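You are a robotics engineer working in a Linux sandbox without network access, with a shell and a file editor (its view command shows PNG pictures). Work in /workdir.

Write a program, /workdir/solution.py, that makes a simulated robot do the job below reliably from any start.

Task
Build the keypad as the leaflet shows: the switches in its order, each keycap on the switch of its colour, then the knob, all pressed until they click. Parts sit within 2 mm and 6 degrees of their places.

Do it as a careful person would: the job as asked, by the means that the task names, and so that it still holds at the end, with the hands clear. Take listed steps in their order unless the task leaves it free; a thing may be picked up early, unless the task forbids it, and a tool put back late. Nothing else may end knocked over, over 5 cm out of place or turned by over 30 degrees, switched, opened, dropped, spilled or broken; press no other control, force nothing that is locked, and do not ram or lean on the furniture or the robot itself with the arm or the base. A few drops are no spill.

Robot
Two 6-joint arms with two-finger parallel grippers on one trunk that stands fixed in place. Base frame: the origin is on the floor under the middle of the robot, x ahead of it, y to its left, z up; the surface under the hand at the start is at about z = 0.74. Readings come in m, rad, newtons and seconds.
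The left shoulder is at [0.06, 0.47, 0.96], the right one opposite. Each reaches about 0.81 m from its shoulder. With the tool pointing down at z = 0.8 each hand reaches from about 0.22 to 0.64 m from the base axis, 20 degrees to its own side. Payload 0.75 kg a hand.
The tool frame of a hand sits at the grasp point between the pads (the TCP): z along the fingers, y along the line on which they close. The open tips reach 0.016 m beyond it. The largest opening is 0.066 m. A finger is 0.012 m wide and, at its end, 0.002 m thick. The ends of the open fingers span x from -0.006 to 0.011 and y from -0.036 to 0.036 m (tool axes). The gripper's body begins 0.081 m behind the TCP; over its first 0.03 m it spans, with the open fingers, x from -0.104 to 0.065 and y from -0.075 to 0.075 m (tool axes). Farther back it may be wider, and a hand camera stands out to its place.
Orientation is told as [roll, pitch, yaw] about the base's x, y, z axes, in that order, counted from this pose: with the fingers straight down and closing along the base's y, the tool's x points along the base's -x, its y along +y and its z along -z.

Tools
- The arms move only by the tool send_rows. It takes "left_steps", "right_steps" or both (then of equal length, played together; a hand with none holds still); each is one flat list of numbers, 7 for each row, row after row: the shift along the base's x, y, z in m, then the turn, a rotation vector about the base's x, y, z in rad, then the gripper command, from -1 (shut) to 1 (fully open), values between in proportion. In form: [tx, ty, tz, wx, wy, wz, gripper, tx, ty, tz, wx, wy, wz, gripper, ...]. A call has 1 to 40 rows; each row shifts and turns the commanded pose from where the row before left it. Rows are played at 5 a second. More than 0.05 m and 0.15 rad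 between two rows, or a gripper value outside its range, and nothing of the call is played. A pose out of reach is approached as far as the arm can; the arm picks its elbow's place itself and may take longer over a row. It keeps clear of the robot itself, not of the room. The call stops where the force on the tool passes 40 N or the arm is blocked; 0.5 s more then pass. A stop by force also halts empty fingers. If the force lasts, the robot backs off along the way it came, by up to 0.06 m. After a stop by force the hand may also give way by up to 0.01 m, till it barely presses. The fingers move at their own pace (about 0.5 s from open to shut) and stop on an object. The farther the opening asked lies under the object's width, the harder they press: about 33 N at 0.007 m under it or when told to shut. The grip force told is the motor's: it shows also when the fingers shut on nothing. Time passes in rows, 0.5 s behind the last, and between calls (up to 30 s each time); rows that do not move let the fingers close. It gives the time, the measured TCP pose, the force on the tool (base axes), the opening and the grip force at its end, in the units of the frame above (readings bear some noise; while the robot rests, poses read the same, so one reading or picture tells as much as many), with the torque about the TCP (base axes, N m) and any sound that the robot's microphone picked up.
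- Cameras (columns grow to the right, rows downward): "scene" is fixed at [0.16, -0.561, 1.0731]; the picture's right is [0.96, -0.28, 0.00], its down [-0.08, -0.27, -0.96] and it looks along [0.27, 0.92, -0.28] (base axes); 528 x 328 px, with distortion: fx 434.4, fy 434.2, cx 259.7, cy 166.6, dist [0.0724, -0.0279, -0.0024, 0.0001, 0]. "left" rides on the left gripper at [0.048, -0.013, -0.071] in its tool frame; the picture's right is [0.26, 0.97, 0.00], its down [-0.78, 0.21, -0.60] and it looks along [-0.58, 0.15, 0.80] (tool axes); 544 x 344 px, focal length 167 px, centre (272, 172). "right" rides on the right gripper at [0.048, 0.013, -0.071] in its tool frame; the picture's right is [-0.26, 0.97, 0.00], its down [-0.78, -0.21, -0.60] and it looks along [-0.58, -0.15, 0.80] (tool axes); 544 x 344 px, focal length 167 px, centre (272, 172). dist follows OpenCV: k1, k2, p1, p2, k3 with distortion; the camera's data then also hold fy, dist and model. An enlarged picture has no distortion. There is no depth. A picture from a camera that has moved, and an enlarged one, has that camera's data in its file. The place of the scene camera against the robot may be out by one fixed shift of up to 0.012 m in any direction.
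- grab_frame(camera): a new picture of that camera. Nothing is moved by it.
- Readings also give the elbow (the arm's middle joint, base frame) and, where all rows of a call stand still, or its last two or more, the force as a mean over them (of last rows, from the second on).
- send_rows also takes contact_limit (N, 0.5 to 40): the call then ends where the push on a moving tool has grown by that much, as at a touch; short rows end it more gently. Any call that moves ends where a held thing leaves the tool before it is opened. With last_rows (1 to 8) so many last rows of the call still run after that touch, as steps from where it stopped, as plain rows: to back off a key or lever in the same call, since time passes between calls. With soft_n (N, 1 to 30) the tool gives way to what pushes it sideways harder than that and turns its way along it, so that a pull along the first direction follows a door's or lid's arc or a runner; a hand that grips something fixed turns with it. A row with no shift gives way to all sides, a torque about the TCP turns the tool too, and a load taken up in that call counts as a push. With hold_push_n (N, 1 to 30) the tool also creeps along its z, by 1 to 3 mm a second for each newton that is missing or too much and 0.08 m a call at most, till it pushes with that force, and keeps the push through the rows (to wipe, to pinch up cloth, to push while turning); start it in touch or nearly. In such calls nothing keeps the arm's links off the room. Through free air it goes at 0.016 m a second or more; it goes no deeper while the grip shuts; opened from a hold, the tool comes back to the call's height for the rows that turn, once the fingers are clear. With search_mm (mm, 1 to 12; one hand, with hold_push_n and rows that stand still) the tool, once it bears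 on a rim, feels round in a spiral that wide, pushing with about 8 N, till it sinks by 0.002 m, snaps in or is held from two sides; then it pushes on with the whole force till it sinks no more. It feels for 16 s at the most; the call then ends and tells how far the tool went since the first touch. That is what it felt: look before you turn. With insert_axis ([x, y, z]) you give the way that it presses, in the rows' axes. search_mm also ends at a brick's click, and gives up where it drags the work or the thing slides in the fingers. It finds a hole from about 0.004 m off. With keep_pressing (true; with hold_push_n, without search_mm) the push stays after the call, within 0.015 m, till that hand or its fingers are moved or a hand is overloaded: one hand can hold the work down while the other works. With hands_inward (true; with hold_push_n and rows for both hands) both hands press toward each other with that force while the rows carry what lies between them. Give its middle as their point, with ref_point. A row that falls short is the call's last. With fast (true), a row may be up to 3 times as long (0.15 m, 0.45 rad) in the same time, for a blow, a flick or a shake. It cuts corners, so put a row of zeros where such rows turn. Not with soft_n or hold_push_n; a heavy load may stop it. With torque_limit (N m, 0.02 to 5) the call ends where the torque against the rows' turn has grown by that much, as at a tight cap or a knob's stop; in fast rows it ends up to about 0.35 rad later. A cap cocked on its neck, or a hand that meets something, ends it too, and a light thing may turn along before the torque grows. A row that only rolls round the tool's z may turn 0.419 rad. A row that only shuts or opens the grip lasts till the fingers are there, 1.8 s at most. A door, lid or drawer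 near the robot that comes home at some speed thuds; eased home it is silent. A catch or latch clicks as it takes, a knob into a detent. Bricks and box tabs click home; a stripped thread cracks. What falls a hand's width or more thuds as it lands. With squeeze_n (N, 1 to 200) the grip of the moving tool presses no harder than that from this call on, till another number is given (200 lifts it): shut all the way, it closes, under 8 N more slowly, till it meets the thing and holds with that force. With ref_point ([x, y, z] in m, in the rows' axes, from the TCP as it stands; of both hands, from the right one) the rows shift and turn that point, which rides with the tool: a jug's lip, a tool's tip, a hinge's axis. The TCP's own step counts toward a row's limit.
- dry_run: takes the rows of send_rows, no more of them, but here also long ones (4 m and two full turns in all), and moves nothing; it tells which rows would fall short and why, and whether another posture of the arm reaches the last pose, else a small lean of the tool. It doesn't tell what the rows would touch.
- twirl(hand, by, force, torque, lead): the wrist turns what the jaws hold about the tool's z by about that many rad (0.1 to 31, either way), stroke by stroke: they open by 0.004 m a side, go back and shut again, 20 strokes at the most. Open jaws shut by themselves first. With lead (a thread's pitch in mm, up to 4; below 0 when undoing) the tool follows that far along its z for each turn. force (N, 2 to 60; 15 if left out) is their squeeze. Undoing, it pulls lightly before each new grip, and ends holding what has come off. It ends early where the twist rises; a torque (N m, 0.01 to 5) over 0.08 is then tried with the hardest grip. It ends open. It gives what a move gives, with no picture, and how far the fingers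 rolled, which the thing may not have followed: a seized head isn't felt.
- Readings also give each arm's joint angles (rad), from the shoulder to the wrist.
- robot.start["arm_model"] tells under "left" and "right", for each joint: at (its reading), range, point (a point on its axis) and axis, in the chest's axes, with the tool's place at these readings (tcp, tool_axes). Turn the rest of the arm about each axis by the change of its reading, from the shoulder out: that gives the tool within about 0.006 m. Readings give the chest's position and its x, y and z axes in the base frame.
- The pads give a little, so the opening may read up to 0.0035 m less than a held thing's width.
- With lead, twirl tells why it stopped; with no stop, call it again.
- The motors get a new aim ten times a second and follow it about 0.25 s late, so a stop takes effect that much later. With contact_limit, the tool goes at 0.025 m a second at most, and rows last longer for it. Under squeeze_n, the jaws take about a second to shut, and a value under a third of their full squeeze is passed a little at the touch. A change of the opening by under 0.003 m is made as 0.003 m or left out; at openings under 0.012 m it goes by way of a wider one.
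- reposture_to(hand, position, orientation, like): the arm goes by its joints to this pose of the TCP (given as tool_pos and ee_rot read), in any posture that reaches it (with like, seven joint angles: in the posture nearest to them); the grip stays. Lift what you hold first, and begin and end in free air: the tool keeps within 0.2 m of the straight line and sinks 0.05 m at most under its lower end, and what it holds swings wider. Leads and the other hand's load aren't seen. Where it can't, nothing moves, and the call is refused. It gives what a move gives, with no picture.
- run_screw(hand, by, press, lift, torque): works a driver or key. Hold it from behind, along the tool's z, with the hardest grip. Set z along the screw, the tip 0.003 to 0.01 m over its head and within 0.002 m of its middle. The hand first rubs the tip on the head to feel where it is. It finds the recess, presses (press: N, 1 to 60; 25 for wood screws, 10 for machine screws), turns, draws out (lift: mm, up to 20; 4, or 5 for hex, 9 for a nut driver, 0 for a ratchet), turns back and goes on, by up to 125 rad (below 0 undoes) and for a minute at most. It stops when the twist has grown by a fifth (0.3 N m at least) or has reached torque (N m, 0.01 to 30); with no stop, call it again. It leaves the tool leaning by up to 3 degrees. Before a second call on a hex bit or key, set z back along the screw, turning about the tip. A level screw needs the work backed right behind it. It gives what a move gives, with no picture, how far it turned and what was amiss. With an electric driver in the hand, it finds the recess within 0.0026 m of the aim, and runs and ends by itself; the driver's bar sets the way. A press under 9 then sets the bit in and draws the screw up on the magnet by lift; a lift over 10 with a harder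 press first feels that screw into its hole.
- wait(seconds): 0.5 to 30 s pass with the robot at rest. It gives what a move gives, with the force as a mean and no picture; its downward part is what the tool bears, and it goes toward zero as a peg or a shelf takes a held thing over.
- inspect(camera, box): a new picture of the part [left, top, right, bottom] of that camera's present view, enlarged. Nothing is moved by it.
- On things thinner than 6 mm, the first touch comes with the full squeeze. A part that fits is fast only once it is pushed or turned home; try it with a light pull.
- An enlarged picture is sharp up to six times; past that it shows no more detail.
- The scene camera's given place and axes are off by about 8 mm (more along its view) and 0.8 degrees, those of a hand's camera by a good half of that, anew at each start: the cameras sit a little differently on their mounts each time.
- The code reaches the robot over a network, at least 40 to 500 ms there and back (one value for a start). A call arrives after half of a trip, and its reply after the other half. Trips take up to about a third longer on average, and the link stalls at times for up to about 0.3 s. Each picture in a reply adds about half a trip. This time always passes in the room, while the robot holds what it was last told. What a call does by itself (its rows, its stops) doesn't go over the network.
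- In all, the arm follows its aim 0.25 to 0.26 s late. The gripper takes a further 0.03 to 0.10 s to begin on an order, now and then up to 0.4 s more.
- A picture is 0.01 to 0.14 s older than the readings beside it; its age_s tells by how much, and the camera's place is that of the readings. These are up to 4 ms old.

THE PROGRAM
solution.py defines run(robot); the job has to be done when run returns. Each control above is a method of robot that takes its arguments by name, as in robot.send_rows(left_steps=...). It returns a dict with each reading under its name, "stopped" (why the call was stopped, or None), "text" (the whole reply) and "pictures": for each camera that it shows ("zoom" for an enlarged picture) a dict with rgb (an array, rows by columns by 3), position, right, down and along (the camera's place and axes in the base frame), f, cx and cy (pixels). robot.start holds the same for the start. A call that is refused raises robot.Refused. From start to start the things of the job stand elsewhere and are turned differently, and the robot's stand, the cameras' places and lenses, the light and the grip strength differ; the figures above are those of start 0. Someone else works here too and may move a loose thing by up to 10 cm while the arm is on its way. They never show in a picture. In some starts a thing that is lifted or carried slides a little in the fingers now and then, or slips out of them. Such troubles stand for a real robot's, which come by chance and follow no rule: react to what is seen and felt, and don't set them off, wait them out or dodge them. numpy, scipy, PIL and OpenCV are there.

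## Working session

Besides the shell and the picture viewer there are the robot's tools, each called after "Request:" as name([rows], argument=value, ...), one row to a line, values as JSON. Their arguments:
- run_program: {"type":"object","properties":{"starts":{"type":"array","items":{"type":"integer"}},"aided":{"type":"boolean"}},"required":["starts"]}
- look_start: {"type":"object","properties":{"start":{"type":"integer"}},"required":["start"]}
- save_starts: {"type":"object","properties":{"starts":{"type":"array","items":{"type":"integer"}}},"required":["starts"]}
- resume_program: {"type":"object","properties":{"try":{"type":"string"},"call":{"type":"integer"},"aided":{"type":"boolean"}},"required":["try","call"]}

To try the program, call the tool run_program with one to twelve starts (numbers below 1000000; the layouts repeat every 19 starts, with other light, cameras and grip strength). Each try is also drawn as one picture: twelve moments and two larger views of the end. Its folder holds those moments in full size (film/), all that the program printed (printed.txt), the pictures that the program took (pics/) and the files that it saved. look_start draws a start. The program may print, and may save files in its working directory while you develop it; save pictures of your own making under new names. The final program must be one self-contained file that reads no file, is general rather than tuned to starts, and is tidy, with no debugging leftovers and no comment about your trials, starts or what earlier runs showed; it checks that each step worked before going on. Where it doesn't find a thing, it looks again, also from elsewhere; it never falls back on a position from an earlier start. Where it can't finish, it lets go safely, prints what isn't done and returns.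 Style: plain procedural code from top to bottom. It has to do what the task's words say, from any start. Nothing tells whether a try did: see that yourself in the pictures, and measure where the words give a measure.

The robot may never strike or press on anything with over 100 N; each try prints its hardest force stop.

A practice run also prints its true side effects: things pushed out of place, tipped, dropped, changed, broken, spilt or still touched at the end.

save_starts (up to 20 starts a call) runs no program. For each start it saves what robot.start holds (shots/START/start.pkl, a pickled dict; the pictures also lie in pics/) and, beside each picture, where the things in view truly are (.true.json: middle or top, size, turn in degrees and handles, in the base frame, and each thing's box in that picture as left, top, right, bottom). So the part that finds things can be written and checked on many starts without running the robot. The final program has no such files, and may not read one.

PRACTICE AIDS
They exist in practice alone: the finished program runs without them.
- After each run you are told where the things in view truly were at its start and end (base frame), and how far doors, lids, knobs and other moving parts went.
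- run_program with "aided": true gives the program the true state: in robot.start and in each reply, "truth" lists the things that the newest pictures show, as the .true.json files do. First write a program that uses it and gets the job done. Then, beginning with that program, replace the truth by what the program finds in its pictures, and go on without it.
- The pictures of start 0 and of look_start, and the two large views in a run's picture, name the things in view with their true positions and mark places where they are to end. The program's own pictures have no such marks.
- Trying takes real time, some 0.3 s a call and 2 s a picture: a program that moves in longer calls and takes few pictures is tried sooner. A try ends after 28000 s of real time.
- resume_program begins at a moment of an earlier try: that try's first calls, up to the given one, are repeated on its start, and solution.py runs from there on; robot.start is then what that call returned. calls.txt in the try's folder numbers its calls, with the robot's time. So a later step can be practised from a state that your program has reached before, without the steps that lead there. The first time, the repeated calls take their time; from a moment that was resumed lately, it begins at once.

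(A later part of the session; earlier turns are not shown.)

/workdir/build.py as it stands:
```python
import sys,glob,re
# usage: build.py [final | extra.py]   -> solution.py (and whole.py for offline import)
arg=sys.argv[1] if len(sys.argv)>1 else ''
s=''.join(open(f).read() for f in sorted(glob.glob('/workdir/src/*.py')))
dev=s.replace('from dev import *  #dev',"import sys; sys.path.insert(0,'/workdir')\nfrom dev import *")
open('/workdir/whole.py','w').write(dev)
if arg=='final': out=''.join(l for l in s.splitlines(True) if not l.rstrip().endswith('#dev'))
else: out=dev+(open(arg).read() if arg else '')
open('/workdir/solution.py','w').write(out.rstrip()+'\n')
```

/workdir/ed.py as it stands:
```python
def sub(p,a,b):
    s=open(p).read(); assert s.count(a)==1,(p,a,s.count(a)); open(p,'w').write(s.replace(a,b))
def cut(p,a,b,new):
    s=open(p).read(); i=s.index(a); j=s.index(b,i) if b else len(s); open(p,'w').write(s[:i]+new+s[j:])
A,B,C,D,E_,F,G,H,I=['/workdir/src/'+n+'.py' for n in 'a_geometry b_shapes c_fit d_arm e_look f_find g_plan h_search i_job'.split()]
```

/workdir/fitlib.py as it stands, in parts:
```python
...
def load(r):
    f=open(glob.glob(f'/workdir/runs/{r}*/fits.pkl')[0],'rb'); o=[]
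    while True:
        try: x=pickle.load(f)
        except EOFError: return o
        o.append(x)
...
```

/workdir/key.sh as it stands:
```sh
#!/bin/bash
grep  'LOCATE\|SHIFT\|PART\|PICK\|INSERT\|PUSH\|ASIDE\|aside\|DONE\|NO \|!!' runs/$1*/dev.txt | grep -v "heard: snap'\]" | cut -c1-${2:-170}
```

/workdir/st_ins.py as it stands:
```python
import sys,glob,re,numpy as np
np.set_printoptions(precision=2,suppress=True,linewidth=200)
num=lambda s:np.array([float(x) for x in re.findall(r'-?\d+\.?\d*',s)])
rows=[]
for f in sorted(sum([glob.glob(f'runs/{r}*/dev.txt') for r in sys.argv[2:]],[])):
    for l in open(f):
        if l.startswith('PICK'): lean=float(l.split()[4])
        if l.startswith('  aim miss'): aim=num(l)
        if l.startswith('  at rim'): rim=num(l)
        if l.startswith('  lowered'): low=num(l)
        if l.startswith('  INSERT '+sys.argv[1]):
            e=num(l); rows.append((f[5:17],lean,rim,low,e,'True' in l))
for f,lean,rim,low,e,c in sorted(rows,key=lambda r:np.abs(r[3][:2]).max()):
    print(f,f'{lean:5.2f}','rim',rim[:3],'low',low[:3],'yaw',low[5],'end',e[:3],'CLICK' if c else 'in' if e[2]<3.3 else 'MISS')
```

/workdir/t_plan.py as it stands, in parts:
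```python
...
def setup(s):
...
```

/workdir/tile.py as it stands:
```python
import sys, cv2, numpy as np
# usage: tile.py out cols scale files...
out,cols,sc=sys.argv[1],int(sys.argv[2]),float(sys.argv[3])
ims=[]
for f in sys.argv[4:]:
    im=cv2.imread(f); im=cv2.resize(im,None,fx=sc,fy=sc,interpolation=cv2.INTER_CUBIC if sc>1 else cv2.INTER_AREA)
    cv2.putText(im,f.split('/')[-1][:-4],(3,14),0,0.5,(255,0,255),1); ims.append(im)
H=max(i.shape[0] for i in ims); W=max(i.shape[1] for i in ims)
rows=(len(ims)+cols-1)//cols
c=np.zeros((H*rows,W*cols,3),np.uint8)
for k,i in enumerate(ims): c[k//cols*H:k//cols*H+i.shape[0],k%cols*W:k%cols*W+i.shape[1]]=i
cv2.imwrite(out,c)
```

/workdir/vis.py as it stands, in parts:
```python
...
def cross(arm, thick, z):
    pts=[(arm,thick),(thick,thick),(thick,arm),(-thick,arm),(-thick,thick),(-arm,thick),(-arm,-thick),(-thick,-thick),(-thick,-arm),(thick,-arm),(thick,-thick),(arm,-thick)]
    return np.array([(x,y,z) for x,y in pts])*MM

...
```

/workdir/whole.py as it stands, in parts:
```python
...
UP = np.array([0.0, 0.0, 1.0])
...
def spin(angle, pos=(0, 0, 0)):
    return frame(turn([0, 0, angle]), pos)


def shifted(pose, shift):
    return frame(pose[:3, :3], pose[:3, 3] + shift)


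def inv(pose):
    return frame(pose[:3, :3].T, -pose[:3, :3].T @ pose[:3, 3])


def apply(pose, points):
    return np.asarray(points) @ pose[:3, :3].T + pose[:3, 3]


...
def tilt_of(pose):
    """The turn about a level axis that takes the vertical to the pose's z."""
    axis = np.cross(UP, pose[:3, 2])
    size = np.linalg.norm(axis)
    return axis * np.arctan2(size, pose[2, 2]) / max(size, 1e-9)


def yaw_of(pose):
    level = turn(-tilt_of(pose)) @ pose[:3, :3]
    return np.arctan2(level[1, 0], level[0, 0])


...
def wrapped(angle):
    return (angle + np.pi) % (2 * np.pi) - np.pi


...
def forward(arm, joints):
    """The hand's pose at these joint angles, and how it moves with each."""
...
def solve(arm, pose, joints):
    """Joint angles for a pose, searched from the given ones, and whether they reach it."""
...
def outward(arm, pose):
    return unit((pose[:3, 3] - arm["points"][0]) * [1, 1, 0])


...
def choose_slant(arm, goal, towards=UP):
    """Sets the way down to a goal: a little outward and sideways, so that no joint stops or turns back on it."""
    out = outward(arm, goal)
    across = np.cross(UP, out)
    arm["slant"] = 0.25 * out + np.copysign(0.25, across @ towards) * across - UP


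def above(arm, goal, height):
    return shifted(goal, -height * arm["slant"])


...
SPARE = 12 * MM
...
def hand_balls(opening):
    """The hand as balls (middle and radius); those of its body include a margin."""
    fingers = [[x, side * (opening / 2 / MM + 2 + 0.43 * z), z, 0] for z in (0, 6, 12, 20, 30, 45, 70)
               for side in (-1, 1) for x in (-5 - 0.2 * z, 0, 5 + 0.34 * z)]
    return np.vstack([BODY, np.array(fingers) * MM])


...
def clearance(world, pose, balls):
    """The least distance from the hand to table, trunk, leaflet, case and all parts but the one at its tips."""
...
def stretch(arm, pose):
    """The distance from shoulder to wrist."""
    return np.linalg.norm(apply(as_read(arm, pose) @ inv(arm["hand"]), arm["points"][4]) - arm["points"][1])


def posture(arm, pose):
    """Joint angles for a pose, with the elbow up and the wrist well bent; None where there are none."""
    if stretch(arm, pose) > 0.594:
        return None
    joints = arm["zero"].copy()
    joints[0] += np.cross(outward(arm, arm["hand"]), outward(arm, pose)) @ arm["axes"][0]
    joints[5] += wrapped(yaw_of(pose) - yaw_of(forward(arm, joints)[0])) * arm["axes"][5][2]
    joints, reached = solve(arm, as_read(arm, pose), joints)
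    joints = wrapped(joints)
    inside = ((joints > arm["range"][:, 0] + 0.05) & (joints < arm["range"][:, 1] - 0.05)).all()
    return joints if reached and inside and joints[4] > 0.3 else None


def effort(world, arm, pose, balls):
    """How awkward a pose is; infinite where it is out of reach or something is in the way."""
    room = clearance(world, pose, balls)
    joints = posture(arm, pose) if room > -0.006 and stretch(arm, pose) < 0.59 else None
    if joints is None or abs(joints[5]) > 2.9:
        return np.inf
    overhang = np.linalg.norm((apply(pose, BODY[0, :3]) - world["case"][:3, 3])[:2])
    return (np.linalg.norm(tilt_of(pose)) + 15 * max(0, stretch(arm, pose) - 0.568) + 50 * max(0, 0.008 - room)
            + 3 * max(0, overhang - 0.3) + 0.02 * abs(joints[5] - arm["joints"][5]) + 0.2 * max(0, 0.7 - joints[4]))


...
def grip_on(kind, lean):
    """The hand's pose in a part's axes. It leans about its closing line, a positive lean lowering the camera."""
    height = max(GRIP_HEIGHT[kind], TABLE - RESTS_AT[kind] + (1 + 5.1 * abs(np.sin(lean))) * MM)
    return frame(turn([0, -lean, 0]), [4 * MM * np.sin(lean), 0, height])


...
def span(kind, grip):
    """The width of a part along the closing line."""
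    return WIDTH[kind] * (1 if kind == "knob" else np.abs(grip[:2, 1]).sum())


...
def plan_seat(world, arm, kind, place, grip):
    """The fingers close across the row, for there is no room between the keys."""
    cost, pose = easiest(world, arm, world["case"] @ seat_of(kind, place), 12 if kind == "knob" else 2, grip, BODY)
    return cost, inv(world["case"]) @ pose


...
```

```bash
cd /workdir && cat > t4.py <<'E'
from t_plan import *
w,parts=setup(5); m=w['main']
p=[p for p in parts if p['colour']=='yellow' and p['kind']=='cap'][0]
print(apply(inv(w['leaflet']),p['pose'][:3,3]))
for l in (.65,.78,.87):
  for tw in range(0,360,15):
    g=spin(np.radians(tw))@grip_on('cap',l); P=p['pose']@g
    if stretch(m,P)<.6:
        b=hand_balls(span('cap',g)+SPARE)
        print(l,tw,round(stretch(m,P),3),round(clearance(w,P,b),3),round(clearance({**w,'leaflet':None},P,b),3),posture(m,P))
E
python3 t4.py
```

```text
[ 0.12 -0.04  0.  ]
0.65 150 0.596 0.014 0.014 None
0.65 165 0.597 -0.001 -0.001 None
0.78 135 0.588 0.008 0.013 None
0.78 150 0.577 0.005 0.005 None
0.78 165 0.578 -0.007 -0.007 None
0.78 180 0.591 -0.021 -0.021 None
0.87 135 0.578 0.004 0.004 None
0.87 150 0.566 0.0 0.0 None
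0.87 165 0.567 -0.015 -0.015 None
0.87 180 0.582 -0.023 -0.023 None
```

```bash
cd /workdir && cat >> t4.py <<'E'
arm=m
for l,tw in ((.78,150),(.87,135),(.65,150)):
    pose=p['pose']@spin(np.radians(tw))@grip_on('cap',l)
    joints = arm["zero"].copy()
    joints[0] += np.cross(outward(arm, arm["hand"]), outward(arm, pose)) @ arm["axes"][0]
    joints[5] += wrapped(yaw_of(pose) - yaw_of(forward(arm, joints)[0])) * arm["axes"][5][2]
    print(joints,solve(arm,pose,joints),arm['range'].T)
E
python3 t4.py | tail -9
```

```text
0.87 150 0.566 0.0 0.0 None
0.87 165 0.567 -0.015 -0.015 None
0.87 180 0.582 -0.023 -0.023 None
[ 0.67  0.2   1.46 -0.    1.5  -0.11] (array([ 0.65,  1.17,  0.81,  0.25,  0.39, -0.33]), True) [[-3.05 -1.82  0.03 -3.05 -1.83 -3.05]
 [ 3.05  1.22  3.11  3.05  2.2   3.05]]
[ 0.67  0.2   1.46 -0.    1.5  -0.37] (array([ 0.58,  1.2 ,  0.8 ,  0.86,  0.48, -1.12]), True) [[-3.05 -1.82  0.03 -3.05 -1.83 -3.05]
 [ 3.05  1.22  3.11  3.05  2.2   3.05]]
[ 0.67  0.2   1.46 -0.    1.5  -0.11] (array([ 0.65,  1.27,  0.55,  0.13,  0.68, -0.2 ]), True) [[-3.05 -1.82  0.03 -3.05 -1.83 -3.05]
 [ 3.05  1.22  3.11  3.05  2.2   3.05]]
```

```bash
cd /workdir && python3 - <<'E'
from ed import *
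sub(G,'''arm["range"][:, 0] + 0.05) & (joints < arm["range"][:, 1] - 0.05)''','''arm["range"][:, 0] + 0.015) & (joints < arm["range"][:, 1] - 0.015)''')
sub(G,'''    return (np.linalg.norm(tilt_of(pose)) + 15 * max(0, stretch(arm, pose) - 0.568) + 50 * max(0, 0.008 - room)
''','''    return (np.linalg.norm(tilt_of(pose)) + 15 * max(0, stretch(arm, pose) - 0.568) + 50 * max(0, 0.008 - room)
            + 6 * max(0, joints[1] + 0.08 - arm["range"][1, 1])
''')
E
python3 build.py; python3 t_plan.py 2 5 17
```

```text
2 left 11 leaflet switch0 r0.566 c0.03 l0 | switch4 r0.603 c0.38 l-0.26 | knob0 r0.622 c0.31 l0.26 [-0.03  0.01  0.  ] 4.8
      green switch [0.65 0.19] ['r0.658 c0.63 l-0.39 t90', 'r0.886 cinf l0 t0']
      yellow cap [ 0.58 -0.01] ['r0.707 c1.37 l0.78 t75', 'r0.695 c1.13 l0.65 t60']
5 left 11 leaflet switch0 r0.621 cinf l-0.26 | switch4 r0.583 c0.21 l-0.13 | knob0 r0.568 c0.03 l0 [-0.04  0.04  0.  ] 7.0
      yellow cap [0.62 0.02] ['r0.720 c1.69 l0.78 t60', 'r0.744 cinf l0 t0']
17 right 11 leaflet switch0 r0.562 c0.02 l0 | switch4 r0.488 c0.02 l0 | knob0 r0.455 c0.00 l0
      red switch [ 0.61 -0.18] ['r0.851 cinf l0 t0', 'r0.618 c0.81 l0.39 t45']
      black knob [ 0.59 -0.02] ['r0.716 c1.40 l0.87 t60', 'r0.695 c0.77 l0.65 t60']
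```

Request:
run_program(starts=[201,194,195,203,192,207])

```text
start 201: the program ran to its end; ended at 749 s after 596 calls; force stops 0; side effects: none; picture: runs/025_start201/film.png
truly, at the start (base frame, m): keypad case middle [0.537, 0.193, 0.756], turned -78.0 degrees; green key switch middle [0.425, 0.253, 0.748], turned 83.0 degrees; green keycap middle [0.317, 0.224, 0.746], turned 59.0 degrees; red key switch middle [0.576, -0.051, 0.748], turned 2.0 degrees; red keycap middle [0.393, 0.434, 0.746], turned 22.0 degrees; white key switch middle [0.37, 0.154, 0.748], turned 57.0 degrees; white keycap middle [0.47, 0.22, 0.746], turned -90.0 degrees; blue key switch middle [0.518, 0.331, 0.748], turned 96.0 degrees; blue keycap middle [0.445, 0.151, 0.746], turned -123.0 degrees; yellow key switch middle [0.42, 0.047, 0.748], turned -37.0 degrees; yellow keycap middle [0.556, -0.01, 0.746], turned 121.0 degrees; keypad knob middle [0.562, 0.387, 0.748], turned 153.0 degrees
truly, at the end (base frame, m): keypad case middle [0.536, 0.19, 0.756], turned -79.0 degrees; green key switch middle [0.528, 0.244, 0.762], turned 11.0 degrees; green keycap middle [0.528, 0.244, 0.772], turned 10.0 degrees; red key switch middle [0.531, 0.226, 0.762], turned 101.0 degrees; red keycap middle [0.531, 0.226, 0.772], turned -79.0 degrees; white key switch middle [0.535, 0.207, 0.762], turned 11.0 degrees; white keycap middle [0.535, 0.207, 0.772], turned -169.0 degrees; blue key switch middle [0.539, 0.188, 0.762], turned 11.0 degrees; blue keycap middle [0.539, 0.188, 0.772], turned -169.0 degrees; yellow key switch middle [0.542, 0.17, 0.762], turned 101.0 degrees; yellow keycap middle [0.542, 0.17, 0.772], turned -169.0 degrees; keypad knob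 middle [0.549, 0.135, 0.769], turned -137.0 degrees
truly, parts that move: speaker volume knob turns from 0 (shut) to 270 (open) degrees: 0 at the start, 0 to 0 on the way, 0 at the end
The keypad is built.

start 194: the program ran to its end; ended at 1144 s after 911 calls; force stops 0; side effects: none; picture: runs/025_start194/film.png
truly, at the start (base frame, m): keypad case middle [0.237, 0.037, 0.756], turned 87.0 degrees; green key switch middle [0.23, -0.077, 0.748], turned -166.0 degrees; green keycap middle [0.449, 0.266, 0.746], turned 75.0 degrees; red key switch middle [0.398, 0.185, 0.748], turned -36.0 degrees; red keycap middle [0.318, 0.156, 0.746], turned -53.0 degrees; white key switch middle [0.336, 0.053, 0.748], turned -85.0 degrees; white keycap middle [0.288, 0.369, 0.746], turned 161.0 degrees; blue key switch middle [0.332, 0.214, 0.748], turned 105.0 degrees; blue keycap middle [0.264, 0.313, 0.746], turned -103.0 degrees; yellow key switch middle [0.456, 0.093, 0.748], turned 72.0 degrees; yellow keycap middle [0.348, 0.108, 0.746], turned -47.0 degrees; keypad knob middle [0.32, 0.012, 0.748], turned 66.0 degrees; keypad leaflet middle [0.622, 0.106, 0.873], turned -102.0 degrees
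truly, at the end (base frame, m): keypad case middle [0.262, 0.048, 0.756], turned 48.0 degrees; green keycap middle [0.223, 0.008, 0.772], turned 47.0 degrees; red key switch middle [0.236, 0.023, 0.762], turned 48.0 degrees; red keycap middle [0.236, 0.023, 0.772], turned 48.0 degrees; white key switch middle [0.249, 0.037, 0.762], turned 49.0 degrees; white keycap middle [0.249, 0.037, 0.772], turned -42.0 degrees; blue key switch middle [0.261, 0.051, 0.762], turned -132.0 degrees; blue keycap middle [0.261, 0.051, 0.772], turned -42.0 degrees; yellow key switch middle [0.274, 0.065, 0.762], turned 49.0 degrees; yellow keycap middle [0.274, 0.065, 0.772], turned -41.0 degrees; keypad knob middle [0.297, 0.091, 0.769], turned 81.0 degrees; speaker volume knob middle [0.525, -0.495, 0.91], turned to 0.0 degrees (shut 0.0, open 270.0); black speaker middle [0.522, -0.545, 0.825], turned -93.0 degrees
truly, parts that move: speaker volume knob turns from 0 (shut) to 270 (open) degrees: 0 at the start, 0 to 0 on the way, 0 at the end
The keypad is built.

start 195: the program ran to its end; ended at 1219 s after 742 calls; force stops 0; side effects: none; picture: runs/025_start195/film.png
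truly, at the start (base frame, m): keypad case middle [0.45, 0.027, 0.756], turned -167.0 degrees; green key switch middle [0.403, 0.312, 0.748], turned 174.0 degrees; green keycap middle [0.541, -0.073, 0.746], turned 164.0 degrees; red key switch middle [0.422, 0.127, 0.748], turned -14.0 degrees; red keycap middle [0.506, 0.242, 0.746], turned -4.0 degrees; white key switch middle [0.336, -0.005, 0.748], turned -128.0 degrees; white keycap middle [0.503, 0.109, 0.746], turned -77.0 degrees; blue key switch middle [0.321, -0.068, 0.748], turned -126.0 degrees; blue keycap middle [0.475, 0.153, 0.746], turned 140.0 degrees; yellow key switch middle [0.479, -0.052, 0.748], turned 97.0 degrees; yellow keycap middle [0.621, 0.019, 0.746], turned 165.0 degrees; keypad knob middle [0.447, 0.22, 0.748], turned -92.0 degrees; keypad leaflet middle [0.769, 0.126, 0.873], turned -97.0 degrees
truly, at the end (base frame, m): keypad case middle [0.415, 0.043, 0.756], turned 179.0 degrees; green key switch middle [0.47, 0.039, 0.762], turned -1.0 degrees; green keycap middle [0.47, 0.039, 0.772], turned 89.0 degrees; red key switch middle [0.451, 0.04, 0.762], turned 179.0 degrees; red keycap middle [0.451, 0.04, 0.772], turned -2.0 degrees; white key switch middle [0.432, 0.04, 0.762], turned -92.0 degrees; white keycap middle [0.432, 0.04, 0.772], turned 179.0 degrees; blue key switch middle [0.413, 0.041, 0.762], turned -91.0 degrees; blue keycap middle [0.413, 0.041, 0.772], turned 178.0 degrees; yellow key switch middle [0.394, 0.041, 0.762], turned 179.0 degrees; yellow keycap middle [0.394, 0.041, 0.772], turned 88.0 degrees; keypad knob middle [0.359, 0.042, 0.769], turned -127.0 degrees
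truly, parts that move: speaker volume knob turns from 0 (shut) to 270 (open) degrees: 0 at the start, 0 to 0 on the way, 0 at the end
The keypad is built.

start 203: the program ran to its end; ended at 956 s after 674 calls; force stops 0; side effects: none; picture: runs/025_start203/film.png
truly, at the start (base frame, m): keypad case middle [0.402, -0.124, 0.756], turned 28.0 degrees; green key switch middle [0.326, -0.261, 0.748], turned -65.0 degrees; green keycap middle [0.316, -0.023, 0.746], turned -103.0 degrees; red key switch middle [0.425, -0.209, 0.748], turned -169.0 degrees; red keycap middle [0.384, 0.018, 0.746], turned -12.0 degrees; white key switch middle [0.507, -0.01, 0.748], turned 51.0 degrees; white keycap middle [0.242, -0.065, 0.746], turned 139.0 degrees; blue key switch middle [0.212, -0.274, 0.748], turned -153.0 degrees; blue keycap middle [0.255, -0.167, 0.746], turned -95.0 degrees; yellow key switch middle [0.287, -0.325, 0.748], turned -47.0 degrees; yellow keycap middle [0.548, -0.193, 0.746], turned 136.0 degrees; keypad knob middle [0.303, -0.078, 0.748], turned -7.0 degrees; keypad leaflet middle [0.601, -0.354, 0.873], turned -139.0 degrees
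truly, at the end (base frame, m): keypad case middle [0.399, -0.125, 0.756], turned 28.0 degrees; green key switch middle [0.349, -0.149, 0.762], turned -62.0 degrees; green keycap middle [0.349, -0.149, 0.772], turned -152.0 degrees; red key switch middle [0.366, -0.14, 0.762], turned -151.0 degrees; red keycap middle [0.366, -0.14, 0.772], turned 117.0 degrees; white key switch middle [0.383, -0.132, 0.762], turned 28.0 degrees; white keycap middle [0.383, -0.132, 0.772], turned -153.0 degrees; blue keycap middle [0.4, -0.123, 0.772], turned -62.0 degrees; yellow keycap middle [0.417, -0.114, 0.772], turned -152.0 degrees; keypad knob middle [0.46, -0.091, 0.77], turned -65.0 degrees; keypad leaflet middle [0.601, -0.354, 0.873], turned -139.0 degrees
Not done: black knob

start 192: the program ran to its end; ended at 1152 s after 871 calls; force stops 0; side effects: none; picture: runs/025_start192/film.png
truly, at the start (base frame, m): keypad case middle [0.545, 0.136, 0.756], turned -94.0 degrees; green key switch middle [0.654, 0.187, 0.748], turned -97.0 degrees; green keycap middle [0.454, 0.09, 0.746], turned 120.0 degrees; red key switch middle [0.398, 0.046, 0.748], turned -35.0 degrees; red keycap middle [0.513, 0.25, 0.746], turned -10.0 degrees; white key switch middle [0.554, -0.105, 0.748], turned -66.0 degrees; white keycap middle [0.655, 0.262, 0.746], turned -2.0 degrees; blue key switch middle [0.439, -0.017, 0.748], turned -29.0 degrees; blue keycap middle [0.494, 0.341, 0.746], turned 59.0 degrees; yellow key switch middle [0.365, -0.096, 0.748], turned -5.0 degrees; yellow keycap middle [0.58, -0.009, 0.746], turned 76.0 degrees; keypad knob middle [0.411, 0.305, 0.748], turned 140.0 degrees
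truly, at the end (base frame, m): keypad case middle [0.55, 0.137, 0.756], turned -94.0 degrees; green keycap middle [0.556, 0.191, 0.772], turned -94.0 degrees; red key switch middle [0.555, 0.172, 0.762], turned 85.0 degrees; red keycap middle [0.555, 0.172, 0.772], turned 86.0 degrees; white key switch middle [0.553, 0.153, 0.762], turned 86.0 degrees; white keycap middle [0.553, 0.153, 0.772], turned -95.0 degrees; blue key switch middle [0.552, 0.134, 0.762], turned -94.0 degrees; blue keycap middle [0.552, 0.134, 0.772], turned 174.0 degrees; yellow key switch middle [0.55, 0.115, 0.762], turned 84.0 degrees; yellow keycap middle [0.45, 0.118, 0.746], turned 118.0 degrees; keypad knob middle [0.411, 0.305, 0.748], turned 140.0 degrees
Not done: yellow cap, black knob

start 207: the program ran to its end; ended at 971 s after 849 calls; force stops 0; side effects: none; picture: runs/025_start207/film.png
truly, at the start (base frame, m): keypad case middle [0.432, -0.124, 0.756], turned -122.0 degrees; green key switch middle [0.487, 0.044, 0.748], turned -120.0 degrees; green keycap middle [0.473, -0.245, 0.746], turned -96.0 degrees; red key switch middle [0.607, -0.182, 0.748], turned -146.0 degrees; red keycap middle [0.272, -0.166, 0.746], turned 26.0 degrees; white key switch middle [0.364, -0.22, 0.748], turned 13.0 degrees; white keycap middle [0.348, -0.011, 0.746], turned 104.0 degrees; blue key switch middle [0.297, -0.134, 0.748], turned -170.0 degrees; blue keycap middle [0.503, -0.212, 0.746], turned 131.0 degrees; yellow key switch middle [0.412, 0.034, 0.748], turned 9.0 degrees; yellow keycap middle [0.488, -0.014, 0.746], turned 48.0 degrees; keypad knob middle [0.586, -0.016, 0.748], turned -121.0 degrees; keypad leaflet middle [0.683, -0.294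, 0.873], turned -132.0 degrees
truly, at the end (base frame, m): keypad case middle [0.432, -0.122, 0.756], turned -122.0 degrees; green key switch middle [0.463, -0.077, 0.762], turned -122.0 degrees; green keycap middle [0.463, -0.077, 0.772], turned -123.0 degrees; red keycap middle [0.453, -0.093, 0.772], turned 58.0 degrees; white key switch middle [0.442, -0.109, 0.762], turned 58.0 degrees; white keycap middle [0.442, -0.109, 0.772], turned 148.0 degrees; blue key switch middle [0.432, -0.125, 0.762], turned 148.0 degrees; blue keycap middle [0.432, -0.125, 0.772], turned 148.0 degrees; yellow key switch middle [0.422, -0.141, 0.762], turned -122.0 degrees; yellow keycap middle [0.422, -0.141, 0.772], turned 59.0 degrees; keypad knob middle [0.403, -0.171, 0.769], turned -96.0 degrees
The keypad is built.
```

```bash
cd /workdir; ./key.sh 025_start192 | sed -n '/DONE 9/,$p' | cut -c1-150; echo; grep -v '^     \[' runs/025_start203/dev.txt | sed -n '/DONE 10/,$p' | sed -n '/at rim/,$p' | cut -c1-165 | head -70
```

```text
DONE 9
LOCATE yellow cap
  PART yellow cap [582.27  -8.81] 78
PICK left relay lean 0.78 twist -105 cost 1.19 inf radius 0.709
ASIDE True True
  aside [454.54 121.47 745.26] [ 22.35 -38.7    0.  ] [0. 0. 0.]
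LOCATE yellow cap
  PART yellow cap [453.37 114.58] 30
PICK left direct lean 0.26 twist 0 cost 0.28 0.37 radius 0.53
  NO ROUTE left [0.54 0.11 0.82]
  NO ROUTE left [0.54 0.11 0.82]
  NO ROUTE left [0.54 0.11 0.82]
  NO ROUTE left [0.54 0.11 0.82]
  NO ROUTE left [0.54 0.11 0.82]
  NO ROUTE left [0.54 0.11 0.82]
ASIDE True True
  aside [450.7  119.25 742.27] [-7.45 12.9   0.  ] [0. 0. 0.]
LOCATE yellow cap
  PART yellow cap [451.81 118.54] 30
PICK left direct lean 0.26 twist 0 cost 0.28 0.39 radius 0.526
  NO ROUTE left [0.54 0.11 0.82]
  NO ROUTE left [0.54 0.11 0.82]
  NO ROUTE left [0.54 0.11 0.82]
  NO ROUTE left [0.54 0.11 0.82]
  NO ROUTE left [0.54 0.11 0.82]
  NO ROUTE left [0.54 0.11 0.82]
ASIDE True True
  aside [450.89 119.36 742.26] [-7.45 12.9   0.  ] [0. 0. 0.]
LOCATE yellow cap
  PART yellow cap [451.02 117.53] 30
PICK left direct lean 0.26 twist 0 cost 0.28 0.39 radius 0.527
  NO ROUTE left [0.54 0.11 0.82]
  NO ROUTE left [0.54 0.11 0.82]
  NO ROUTE left [0.54 0.11 0.82]
  NO ROUTE left [0.54 0.11 0.82]
  NO ROUTE left [0.54 0.11 0.82]
  NO ROUTE left [0.54 0.11 0.82]
ASIDE True True
  aside [450.73 119.27 742.68] [-7.45 12.9   0.  ] [0. 0. 0.]
LOCATE yellow cap
  PART yellow cap [451.52 117.84] 30
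PICK left direct lean 0.26 twist 0 cost 0.28 0.38 radius 0.527
  NO ROUTE left [0.54 0.11 0.82]
  NO ROUTE left [0.54 0.11 0.82]
  NO ROUTE left [0.54 0.11 0.82]
  NO ROUTE left [0.54 0.11 0.82]
  NO ROUTE left [0.54 0.11 0.82]
  NO ROUTE left [0.54 0.11 0.82]
ASIDE True True
  aside [450.58 119.18 742.31] [-7.45 12.9   0.  ] [0. 0. 0.]
LOCATE yellow cap
  PART yellow cap [451.2  114.63] 30
PICK left direct lean 0.26 twist 0 cost 0.28 0.39 radius 0.529
  NO ROUTE left [0.54 0.11 0.82]
  NO ROUTE left [0.54 0.11 0.82]
  NO ROUTE left [0.54 0.11 0.82]
  NO ROUTE left [0.54 0.11 0.82]
  NO ROUTE left [0.54 0.11 0.82]
  NO ROUTE left [0.54 0.11 0.82]
ASIDE True True
  aside [450.82 119.32 742.79] [-7.45 12.9   0.  ] [0. 0. 0.]
LOCATE yellow cap
  PART yellow cap [450.1 119.2] 29
PICK left direct lean 0.26 twist 0 cost 0.28 0.42 radius 0.525
  NO ROUTE left [0.54 0.11 0.82]
  NO ROUTE left [0.54 0.11 0.82]
  NO ROUTE left [0.54 0.11 0.82]
  NO ROUTE left [0.54 0.11 0.82]
  NO ROUTE left [0.54 0.11 0.82]
  NO ROUTE left [0.54 0.11 0.82]
ASIDE True True
  aside [451.88 119.93 742.65] [-7.45 12.9   0.  ] [0. 0. 0.]
LOCATE yellow cap
  PART yellow cap [451.16 120.13] 29
PICK left direct lean 0.26 twist 0 cost 0.28 0.38 radius 0.525
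  NO ROUTE left [0.54 0.11 0.82]
  NO ROUTE left [0.54 0.11 0.82]
  NO ROUTE left [0.54 0.11 0.82]
  NO ROUTE left [0.54 0.11 0.82]
  NO ROUTE left [0.54 0.11 0.82]
  NO ROUTE left [0.54 0.11 0.82]
ASIDE True True
  aside [451.04 119.45 742.53] [-7.45 12.9   0.  ] [0. 0. 0.]
LOCATE yellow cap
  PART yellow cap [450.68 118.95] 29
PICK left direct lean 0.26 twist 0 cost 0.28 0.38 radius 0.525
  NO ROUTE left [0.54 0.11 0.82]
  NO ROUTE left [0.54 0.11 0.82]
  NO ROUTE left [0.54 0.11 0.82]
  NO ROUTE left [0.54 0.11 0.82]
  NO ROUTE left [0.54 0.11 0.82]
  NO ROUTE left [0.54 0.11 0.82]
ASIDE True True
  aside [451.76 119.86 742.8 ] [-7.45 12.9   0.  ] [0. 0. 0.]
LOCATE yellow cap
  PART yellow cap [450.46 119.66] 30
PICK left direct lean 0.26 twist 0 cost 0.28 0.38 radius 0.525
  NO ROUTE left [0.54 0.11 0.82]
  NO ROUTE left [0.54 0.11 0.82]
  NO ROUTE left [0.54 0.11 0.82]
  NO ROUTE left [0.54 0.11 0.82]
  NO ROUTE left [0.54 0.11 0.82]
  NO ROUTE left [0.54 0.11 0.82]
ASIDE True True
  aside [450.66 119.23 742.49] [-7.45 12.9   0.  ] [0. 0. 0.]

  at rim [ 2.89 -0.46 15.57  0.18 -0.19 -0.37] [-6.4 -7.6  3.8]
      creep<lower r t859.0 at [454.6 -88.9 788.8] lag [ 1.85 -2.82 -0.59 -0.03  0.26 -0.14] F [-5.8 -7.1  6.5] w 20.5
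  lowered [ 3.36 -0.38 15.57  0.18 -0.3  -0.37] [-5.8 -7.1  6.5]
      press<insert r t860.1 at [455.4 -87.8 788.6] lag [ 5.16  0.45  5.14  0.44 -0.71 -0.24] F [-5.2 -6.4 10.4] w 20.5
      press<insert r t861.3 at [456.2 -87.7 788.2] lag [ 8.42  2.75 10.69  1.05 -1.47 -0.1 ] F [ 1.4  0.  11.6] w 20.5
      press<insert r t862.4 at [456.3 -87.5 788. ] lag [11.12  5.16 16.43  1.67 -2.01 -0.08] F [-0.5 -2.1 15.9] w 20.5
      press<insert r t863.5 at [457.9 -86.9 786.1] lag [15.16  7.96 20.47  2.24 -2.72 -0.11] F [ 1.4 -1.9 16.7] w 20.5
      press<insert r t864.7 at [456.8 -88.3 776.1] lag [16.6   8.74 16.44  2.4  -3.07 -0.09] F [ 6.7  3.3 12.3] w 19.7
      press<insert r t865.8 at [456.9 -88.3 776.1] lag [19.2  10.85 22.38  3.01 -3.62 -0.18] F [ 8.1  5.1 14.6] w 19.4
      press<insert r t866.9 at [456.9 -88.3 775.9] lag [21.7  13.02 28.13  3.49 -4.18 -0.15] F [ 3.7  1.8 19.2] w 19.4
      press<insert r t868.1 at [456.9 -88.3 775.2] lag [24.29 15.18 33.39  3.95 -4.69 -0.13] F [ 6.5  4.5 20.9] w 19.5
      press<insert r t869.2 at [455.1 -89.7 770.7] lag [24.96 16.06 34.86  4.08 -4.8  -0.23] F [ 4.8  2.8 24.1] w 19.4
  pressed False [ 4.8  2.8 24.1] cmd 36.0
      press<insert r t870.9 at [453.2 -90.9 772.1] lag [  0.41  -4.78 -17.35  -0.96   0.76  -0.22] F [ 4.   3.7 -1.6] w 19.4
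  INSERT knob False [-1.45 -1.16 -2.17 -0.34  0.61 -0.42]
      set_opening<let_go r t872.3 at [452.2 -90.4 772.5] lag [ -0.59  -4.34 -16.95  -1.16   0.76  -0.05] F [ 3.84  3.54 -2.45] w 31.4
      sweep<rise r t874.4 at [453.4 -87.5 809.8] lag [ -1.88  -4.02 -21.93  -1.42   1.39   0.02] F [ 0.3  0.8 -3.2] w 31.4
  fit sight_keypad [0.42] vs guess [-1.05 -3.   -3.02  0.13 -0.09  0.57] tilt [ 1.  -0.9  0. ] 13.2
  fit sight_seated [0.19 0.15 0.18 0.2  0.13 0.15] vs guess [-1.2   1.74  0.2   0.67  0.35  0.06] tilt [ 1.6 -2.1  0. ] 19.6
  seated knob [ 1.11  2.23  6.7   0.75 -0.07 -0.  ]
LOCATE black knob
  travel right 0.065 [0, 17, 1]
      sweep<travel r t880.4 at [ 264.3 -315.5 1063.3] lag [ 4.52  6.41  0.2  -0.53 -0.56  0.86] F [3.09 2.86 1.94] w 31.4
  travel left 0.065 [0, 4, 1]
      sweep<travel l t882.4 at [ 231.1  244.  1046.5] lag [-0.66  2.23  8.51 -0.72  0.01  1.18] F [-2.4   2.81 -2.41] w 65.9
  scan [184] left  | all 0
  find_case 0.12 [448. 232.] 156
  travel left 0.065 [0, 3, 1]
      sweep<travel l t886.7 at [ 287.7  224.5 1044.9] lag [ 1.02  0.71 11.56 -1.06  0.34  0.49] F [ 0.86 -0.6   1.51] w 65.9
  scan [185] left  | all 0
  find_case 0.25 [ 370. -148.] 32
  travel left 0.065 [0, 3, 1]
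      sweep<travel l t890.9 at [ 340.6  207.2 1056.2] lag [ 1.92 -1.02  5.8  -0.6   0.72 -0.68] F [ 4.26 -3.18  2.07] w 65.9
  scan [186] left  | all 0
  find_case 0.33 [ 398. -130.] 32
  travel left 0.065 [0, 2, 1]
      sweep<travel l t895.1 at [ 389.6  193.5 1083.8] lag [ 0.4   1.39  5.77 -0.56  0.53 -0.69] F [-0.74  1.69 -0.58] w 65.9
  scan [187] left  | all 0
  find_case 0.14 [ 642. -140.] 152
  travel left 0.065 [0, 5, 1]
      sweep<travel l t900.0 at [ 261.4  320.6 1052.1] lag [ 2.41 -1.79  9.39 -0.8  -0.36 -0.55] F [ 2.47 -2.48  1.78] w 65.9
  travel right 0.065 [0, 4, 1]
      sweep<travel r t902.0 at [ 229.4 -242.8 1045.3] lag [ 2.02  1.76 -1.96 -0.37 -0.61 -0.49] F [-2.79 -3.06 -2.4 ] w 65.9
  scan [188] right  | all 0
  find_case 0.41 [424. -90.] 32
  travel right 0.065 [0, 2, 1]
      sweep<travel r t906.3 at [ 287.  -224.5 1044.2] lag [ 1.34  1.52 -1.81 -0.52 -0.13  0.02] F [-2.79 -2.64 -2.05] w 65.9
  scan [189] right  | all 0
  find_case 0.24 [ 384. -122.] 32
  travel right 0.065 [0, 3, 1]
      sweep<travel r t910.5 at [ 340.  -207.3 1057.8] lag [ 3.25  4.82 -3.87 -0.68  0.38  0.42] F [3.25 3.64 1.46] w 65.9
  scan [190] right  | all 0
  find_case 0.44 [ 428. -100.] 32
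  travel right 0.065 [0, 2, 1]
      sweep<travel r t914.4 at [ 391.4 -193.7 1082.3] lag [ 5.03  3.91 -6.57 -0.81  0.15  0.13] F [4.1  3.56 1.39] w 65.9
  scan [191] right  | all 0
  find_case 0.14 [848. 296.] 84
  travel right 0.065 [0, 5, 1]
      sweep<travel r t919.0 at [ 260.  -321.  1054.6] lag [ 4.13  5.02  0.65 -0.48 -0.45  0.63] F [2.28 2.59 1.48] w 65.9
  travel left 0.065 [0, 3, 1]
      sweep<travel l t920.8 at [ 244.1  307.5 1045.4] lag [-2.19  2.51  9.22 -1.02  0.31  0.6 ] F [-2.3   2.11 -2.62] w 65.9
  scan [192] left  | all 0
  find_case 0.09 [450. 260.] 148
  travel left 0.065 [0, 3, 1]
      sweep<travel l t924.6 at [ 304.1  289.3 1046.1] lag [-0.52  1.14 12.35 -1.38  0.31  0.26] F [-0.74  0.59  0.84] w 65.9
  scan [193] left  | all 0
  find_case 0.19 [420. -96.] 140
  travel left 0.065 [0, 3, 1]
      sweep<travel l t928.4 at [ 356.1  273.1 1063.6] lag [ 0.98  0.14  7.48 -0.35  1.   -0.39] F [ 2.39 -0.59  1.19] w 65.9
  scan [194] left  | all 0
```

```bash
cd /workdir && grep -v '^     \[' runs/025_start203/dev.txt | sed -n '/DONE 10/,/at rim/p' | cut -c1-175 | tail -32; python3 tile.py tmp/t.png 3 1.0 $(ls runs/025_start203/1[78]*.jpg | grep -v scan | tail -9)
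```

```text
      sweep<travel r t829.4 at [300.4 -63.  891.5] lag [  1.77  -3.06 -14.54  -1.12   0.79   0.08] F [ 1.36  1.16 -2.66] w 65.8
  scan [174] right black(303,-65) | all 1
  fit identify [0.84] vs guess [-0.81 -0.23 -1.47  0.92  0.24 -0.05] tilt [ 0.7  2.  -0. ] 0.7
  PART black knob [303.   -67.84] 90
PICK right direct lean 0.0 twist 60 cost 0.0 0.0 radius 0.47
  travel right 0.065 [0, 3, 1]
      sweep<travel r t832.5 at [308.  -92.2 809.5] lag [ 0.66  0.5   1.23  0.63 -0.43  0.15] F [0.06 0.69 1.63] w 33.8
      sweep<run_in r t834.2 at [307.  -84.9 791.1] lag [ 1.79 -5.68 -3.28 -0.35  0.33  0.36] F [-2.4 -4.6  1.3] w 33.8
  fit sight_part [0.88] vs guess [-2.46 -2.23  0.02  0.53  0.15 -0.01] tilt [-0.2  1.8  0. ] 2.1
      sweep<run_in r t836.3 at [302.2 -77.  762.9] lag [ 1.91 -5.76 -3.24 -0.17  0.3   0.14] F [-1.9 -5.2  1.7] w 33.8
  fit sight_part [0.87] vs guess [0.03 0.18 0.19 0.19 0.08 0.  ] tilt [-0.8  1.6  0. ] 2.2
      creep<<genexpr> r t838.3 at [301.6 -73.9 754.8] lag [ 1.95 -5.17 -3.34 -0.32  0.39  0.14] F [-2.5 -5.1  1.5] w 33.8
      creep<<genexpr> r t839.6 at [300.8 -72.7 750.9] lag [ 1.62 -5.69 -2.47 -0.32  0.39  0.14] F [-3.1 -4.3  1. ] w 33.8
      creep<<genexpr> r t840.9 at [300.4 -70.4 745.4] lag [ 1.33 -5.69 -2.11 -0.22  0.33  0.14] F [-2.5 -4.8  1.6] w 33.8
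  before grip [-0.15  0.25  0.36] [-2.5 -4.8  1.6]
      set_opening<pick r t842.3 at [300.4 -70.  745.5] lag [ 1.28 -5.22 -2.01 -0.34  0.13  0.02] F [-1.86 -4.65  3.07] w 20.5
      sweep<rise r t844.4 at [299.5 -69.1 773. ] lag [ -1.21  -7.22 -15.06  -1.18   0.88  -0.16] F [ 0.7  0.6 -3. ] w 20.5
  travel right 0.065 [6, 5, 1]
      sweep<travel r t847.8 at [ 446.9 -101.9  816.9] lag [-1.64 -0.87 -7.57 -0.38 -0.04  0.27] F [-5.47 -5.28  0.58] w 20.5
      sweep<run_in r t849.5 at [445.1 -95.5 809.2] lag [-0.17 -3.55 -5.57 -0.48  0.29  0.13] F [-5.5 -5.3  0.8] w 20.5
  fit sight_held [0.87] vs guess [-0.5  -0.44  0.17  0.06  0.01  0.  ] tilt [-1.   1.6  0. ] 2.0
  held [-0.51 -0.1  -5.19  0.06 -0.02  0.  ] width 0.0205
  fit sight_keypad [0.72 0.67 0.72] vs guess [ 4.06 -1.87 -3.6  -0.42 -0.3  -1.53] tilt [-1.   1.6  0. ] 2.0
      sweep<run_in r t852.7 at [452.6 -94.  797.7] lag [-0.35 -2.98 -5.21 -0.15  0.45 -0.03] F [-4.4 -5.5  1.2] w 20.5
      creep<<genexpr> r t854.0 at [452.6 -92.8 792.5] lag [-0.26 -3.51 -5.21 -0.22  0.55 -0.03] F [-6.3 -6.1  2.2] w 20.5
      creep<<genexpr> r t855.4 at [453.5 -90.4 786.7] lag [ 0.72 -3.41 -6.01 -0.22  0.55 -0.14] F [-5.9 -5.5  1.1] w 20.5
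  fit sight_keypad [0.57] vs guess [ 0.83 -0.87 -1.32  0.03  0.04  0.15] tilt [ 0.3  0.5 -0. ] 8.6
  fit sight_held [0.88] vs guess [ 0.    0.   -0.01  0.02  0.01  0.  ] tilt [ 1.  -0.9  0. ] 13.2
  held [-0.5  -0.1  -5.2   0.08 -0.02  0.  ] width 0.0205
  aim miss [ 0.3  -1.07  0.   -0.16 -0.03  0.31]
      creep<<genexpr> r t857.9 at [454.3 -89.2 788.8] lag [ 1.52 -2.78 -3.09 -0.09  0.35 -0.14] F [-6.4 -7.6  3.8] w 20.5
  at rim [ 2.89 -0.46 15.57  0.18 -0.19 -0.37] [-6.4 -7.6  3.8]
```

View /workdir/tmp/t.png

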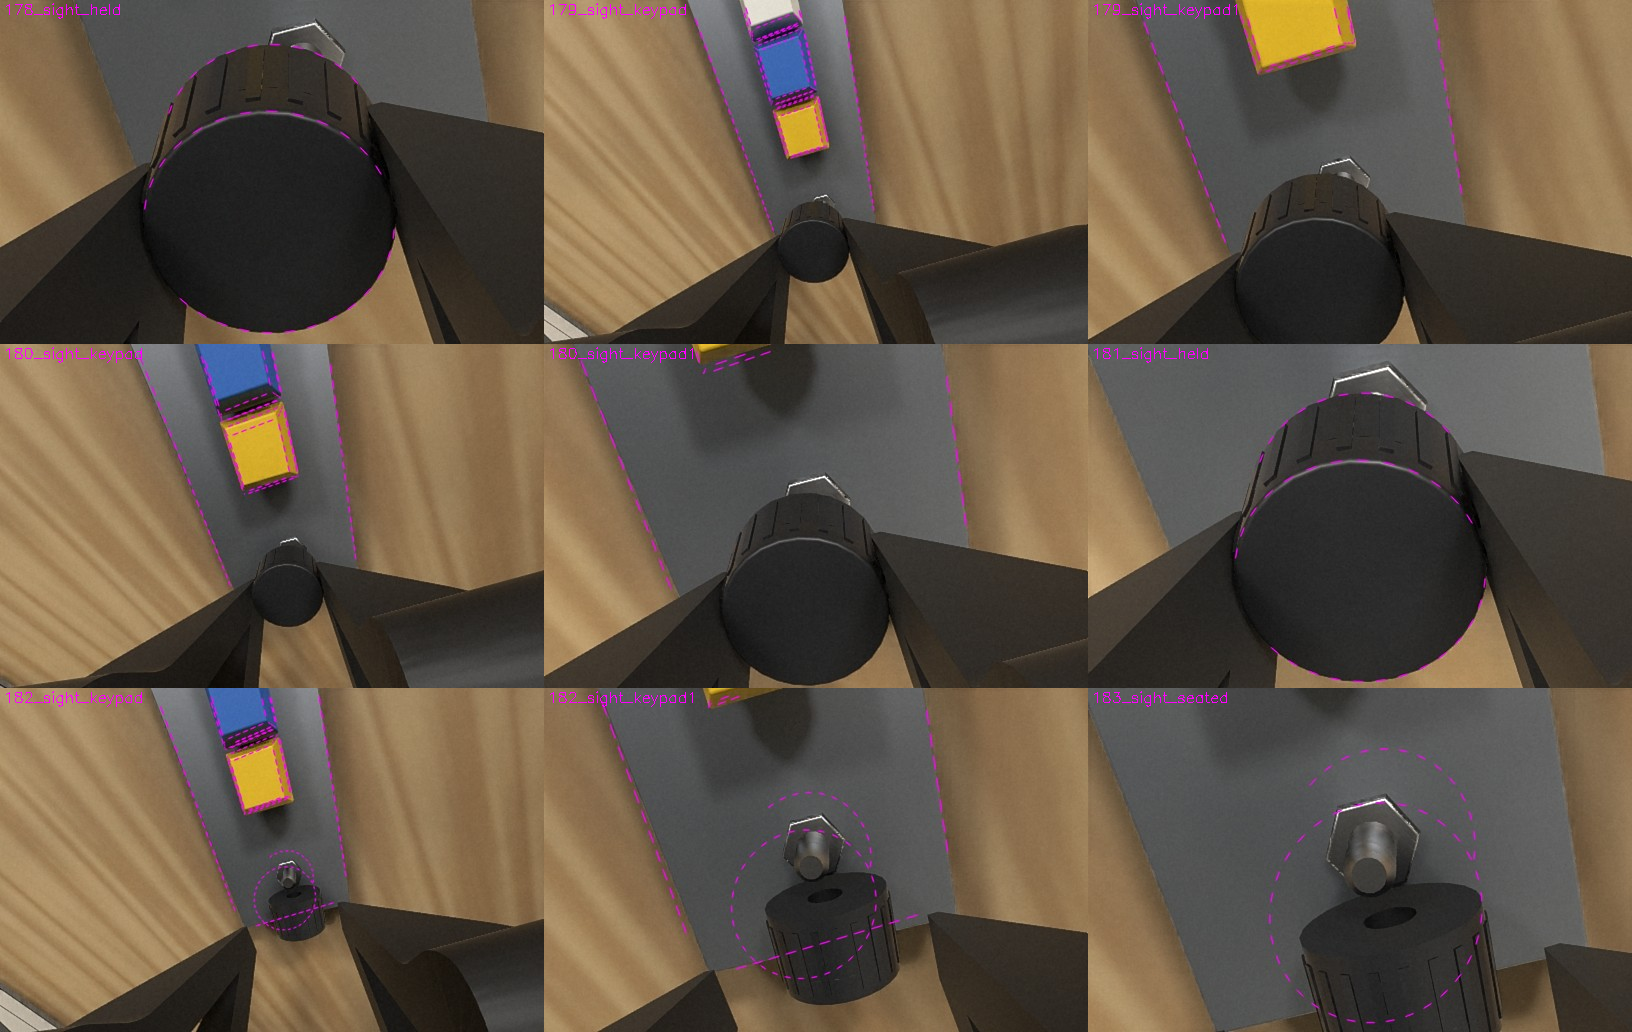

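```bash
cd /workdir && cat fitlib.py; cat > t4.py <<'E'
from t_plan import *
from fitlib import load
X=load('025_start192'); x=[x for x in X if x['name']=='scan'][-12]
w,parts=setup(2); m=w['main']; w['case']=x['case']; w['leaflet']=x['leaflet']; w['spots']=[]
print(w['case'][:3,3],w['leaflet'][:3,3])
for l in (.26,-.26):
    c,seat=plan_seat(w,m,'cap',4,grip_on('cap',l)); goal=shifted(w['case']@seat@grip_on('cap',l),.0025*UP); choose_slant(m,goal,-w['case'][:3,0])
    g=above(m,goal,.042); print(l,c,stretch(m,goal),stretch(m,g),posture(m,g),clearance(w,g,hand_balls(.017)))
E
python3 t4.py; grep -B12 -m1 'NO ROUTE' runs/025_start192/dev.txt | cut -c1-200; python3 st_ins.py knob 022 023 025;  python3 st_ins.py cap 022 025 | awk 'NR%3==0'
```

```text
import pickle,cv2,numpy as np,glob
import whole as S, dev
def load(r):
    f=open(glob.glob(f'/workdir/runs/{r}*/fits.pkl')[0],'rb'); o=[]
    while True:
        try: x=pickle.load(f)
        except EOFError: return o
        o.append(x)
def ready(x):
    for p in x['pics']:
        if 'rgb' not in p:
            p['rgb']=cv2.imdecode(p['png'],1); p['smooth']=cv2.GaussianBlur(p['rgb'].astype(np.float32),(0,0),.7)
    return x['pics']
[0.55 0.14 0.76] [0.72 0.11 0.74]
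0.26 0.4731751913005461 0.5799001022563132 0.5717576630872865 [ 0.57  0.93  0.87  0.24  1.22 -1.13] 0.03358178886034548
-0.26 0.4183529263070258 0.576996923648489 0.56865894442902 [0.56 0.92 0.9  0.24 1.2  2.  ] 0.03358178886034548
      sweep<run_in l t838.2 at [433.8 114.5 788.6] lag [-9.4   3.17 -1.68  1.02  0.45 -0.01] F [-7.1  4.7  0.9] w 29.7
  fit sight_part [0.94] vs guess [ 0.49  0.84 -0.56  0.29  0.01  0.43] tilt [ 1.  -1.7  0. ] -1.8
     [173]
      sweep<run_in l t840.0 at [446.8 114.7 759.6] lag [-9.2   2.8  -1.94  0.87  0.24  0.23] F [-7.2  4.8  1.4] w 29.7
  fit sight_part [0.72] vs guess [-0.1  -0.55  0.02 -0.46 -0.39  0.27] tilt [ 0.7 -1.8  0. ] -1.3
     [174]
      creep<<genexpr> l t841.5 at [448.4 114.1 752.5] lag [-9.53  2.83 -1.89  0.92  0.27  0.09] F [-7.3  5.   1.8] w 29.7
      creep<<genexpr> l t842.7 at [450.7 112.9 747.8] lag [-9.79  1.54 -1.44  0.97  0.17  0.1 ] F [-8.   5.4  2. ] w 29.7
      creep<<genexpr> l t843.9 at [452.2 114.2 742.3] lag [-10.34   1.53  -1.47   0.87   0.24   0.11] F [-8.3  5.8  2.6] w 29.4
  before grip [-0.47  0.27 -0.04] [-8.3  5.8  2.6]
      set_opening<pick l t845.1 at [452.9 113.9 742.4] lag [-9.62  1.2  -1.37  0.73  0.15 -0.01] F [-7.89  5.15  2.8 ] w 16.8
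      sweep<rise l t847.1 at [452.9 114.4 770. ] lag [-12.88   4.02 -17.4    1.49   1.25  -0.46] F [ 0.5 -0.7 -3.4] w 16.8
  NO ROUTE left [0.54 0.11 0.82]
025_start194  0.00 rim [-0.71 -0.66 11.52] low [ 0.19 -0.22  0.92] yaw -0.18 end [ 0.18 -0.14 -0.49] CLICK
025_start201  0.13 rim [ 0.14  0.81 12.25] low [-0.27  0.59  0.33] yaw 0.38 end [-0.29  0.58 -0.73] CLICK
025_start195  0.00 rim [ 0.03 -0.55 12.73] low [0.86 0.58 1.94] yaw -0.09 end [1.08 0.25 0.23] CLICK
022_start0/d  0.00 rim [-0.43  0.43 12.08] low [0.87 0.11 1.68] yaw 0.02 end [1.07 0.24 0.28] CLICK
025_start207  0.00 rim [-0.39  0.38 11.26] low [0.93 0.29 1.56] yaw -0.25 end [ 1.12 -0.31  0.16] CLICK
025_start203  0.00 rim [ 2.89 -0.46 15.57] low [ 3.36 -0.38 15.57] yaw -0.37 end [-1.45 -1.16 -2.17] in
025_start195  0.00 rim [-0.47 -0.19  3.9 ] low [-0.02 -0.08  0.91] yaw -0.02 end [-0.03  0.46 -1.2 ] CLICK
025_start207  0.26 rim [ 0.02 -0.04  2.3 ] low [0.37 0.37 0.71] yaw 0.13 end [ 0.36 -0.08 -0.49] CLICK
025_start194  0.26 rim [0.07 0.38 3.62] low [0.14 0.49 0.82] yaw 0.3 end [ 0.84  1.03 -0.29] CLICK
025_start203  0.13 rim [0.65 0.13 4.77] low [0.56 0.39 0.77] yaw -0.06 end [ 0.2   0.03 -0.51] CLICK
022_start0/d  0.00 rim [0.29 0.05 1.45] low [0.57 0.6  0.04] yaw 0.28 end [ 0.3   0.29 -0.96] CLICK
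025_start195  0.00 rim [ 1.11 -1.16  4.89] low [ 0.69 -0.31  0.7 ] yaw -0.23 end [ 0.62 -0.05 -2.99] CLICK
022_start0/d  0.00 rim [0.54 0.56 3.79] low [0.51 0.85 0.89] yaw -0.11 end [ 0.13  0.46 -0.81] CLICK
025_start207  0.00 rim [0.07 1.36 2.83] low [0.69 0.92 0.73] yaw -0.39 end [ 0.34  0.96 -0.56] CLICK
025_start201  0.00 rim [-0.03 -2.57  2.75] low [-0.21 -1.04  0.44] yaw 0.19 end [-0.08 -0.72 -3.96] in
025_start207  0.00 rim [-0.27  0.07  2.97] low [1.46 0.17 1.26] yaw 0.2 end [ 0.92  0.58 -0.42] CLICK
025_start201  0.00 rim [ 2.02 -0.94  3.63] low [ 1.86 -0.1   0.73] yaw 0.28 end [ 2.06 -0.5  -3.77] CLICK
```

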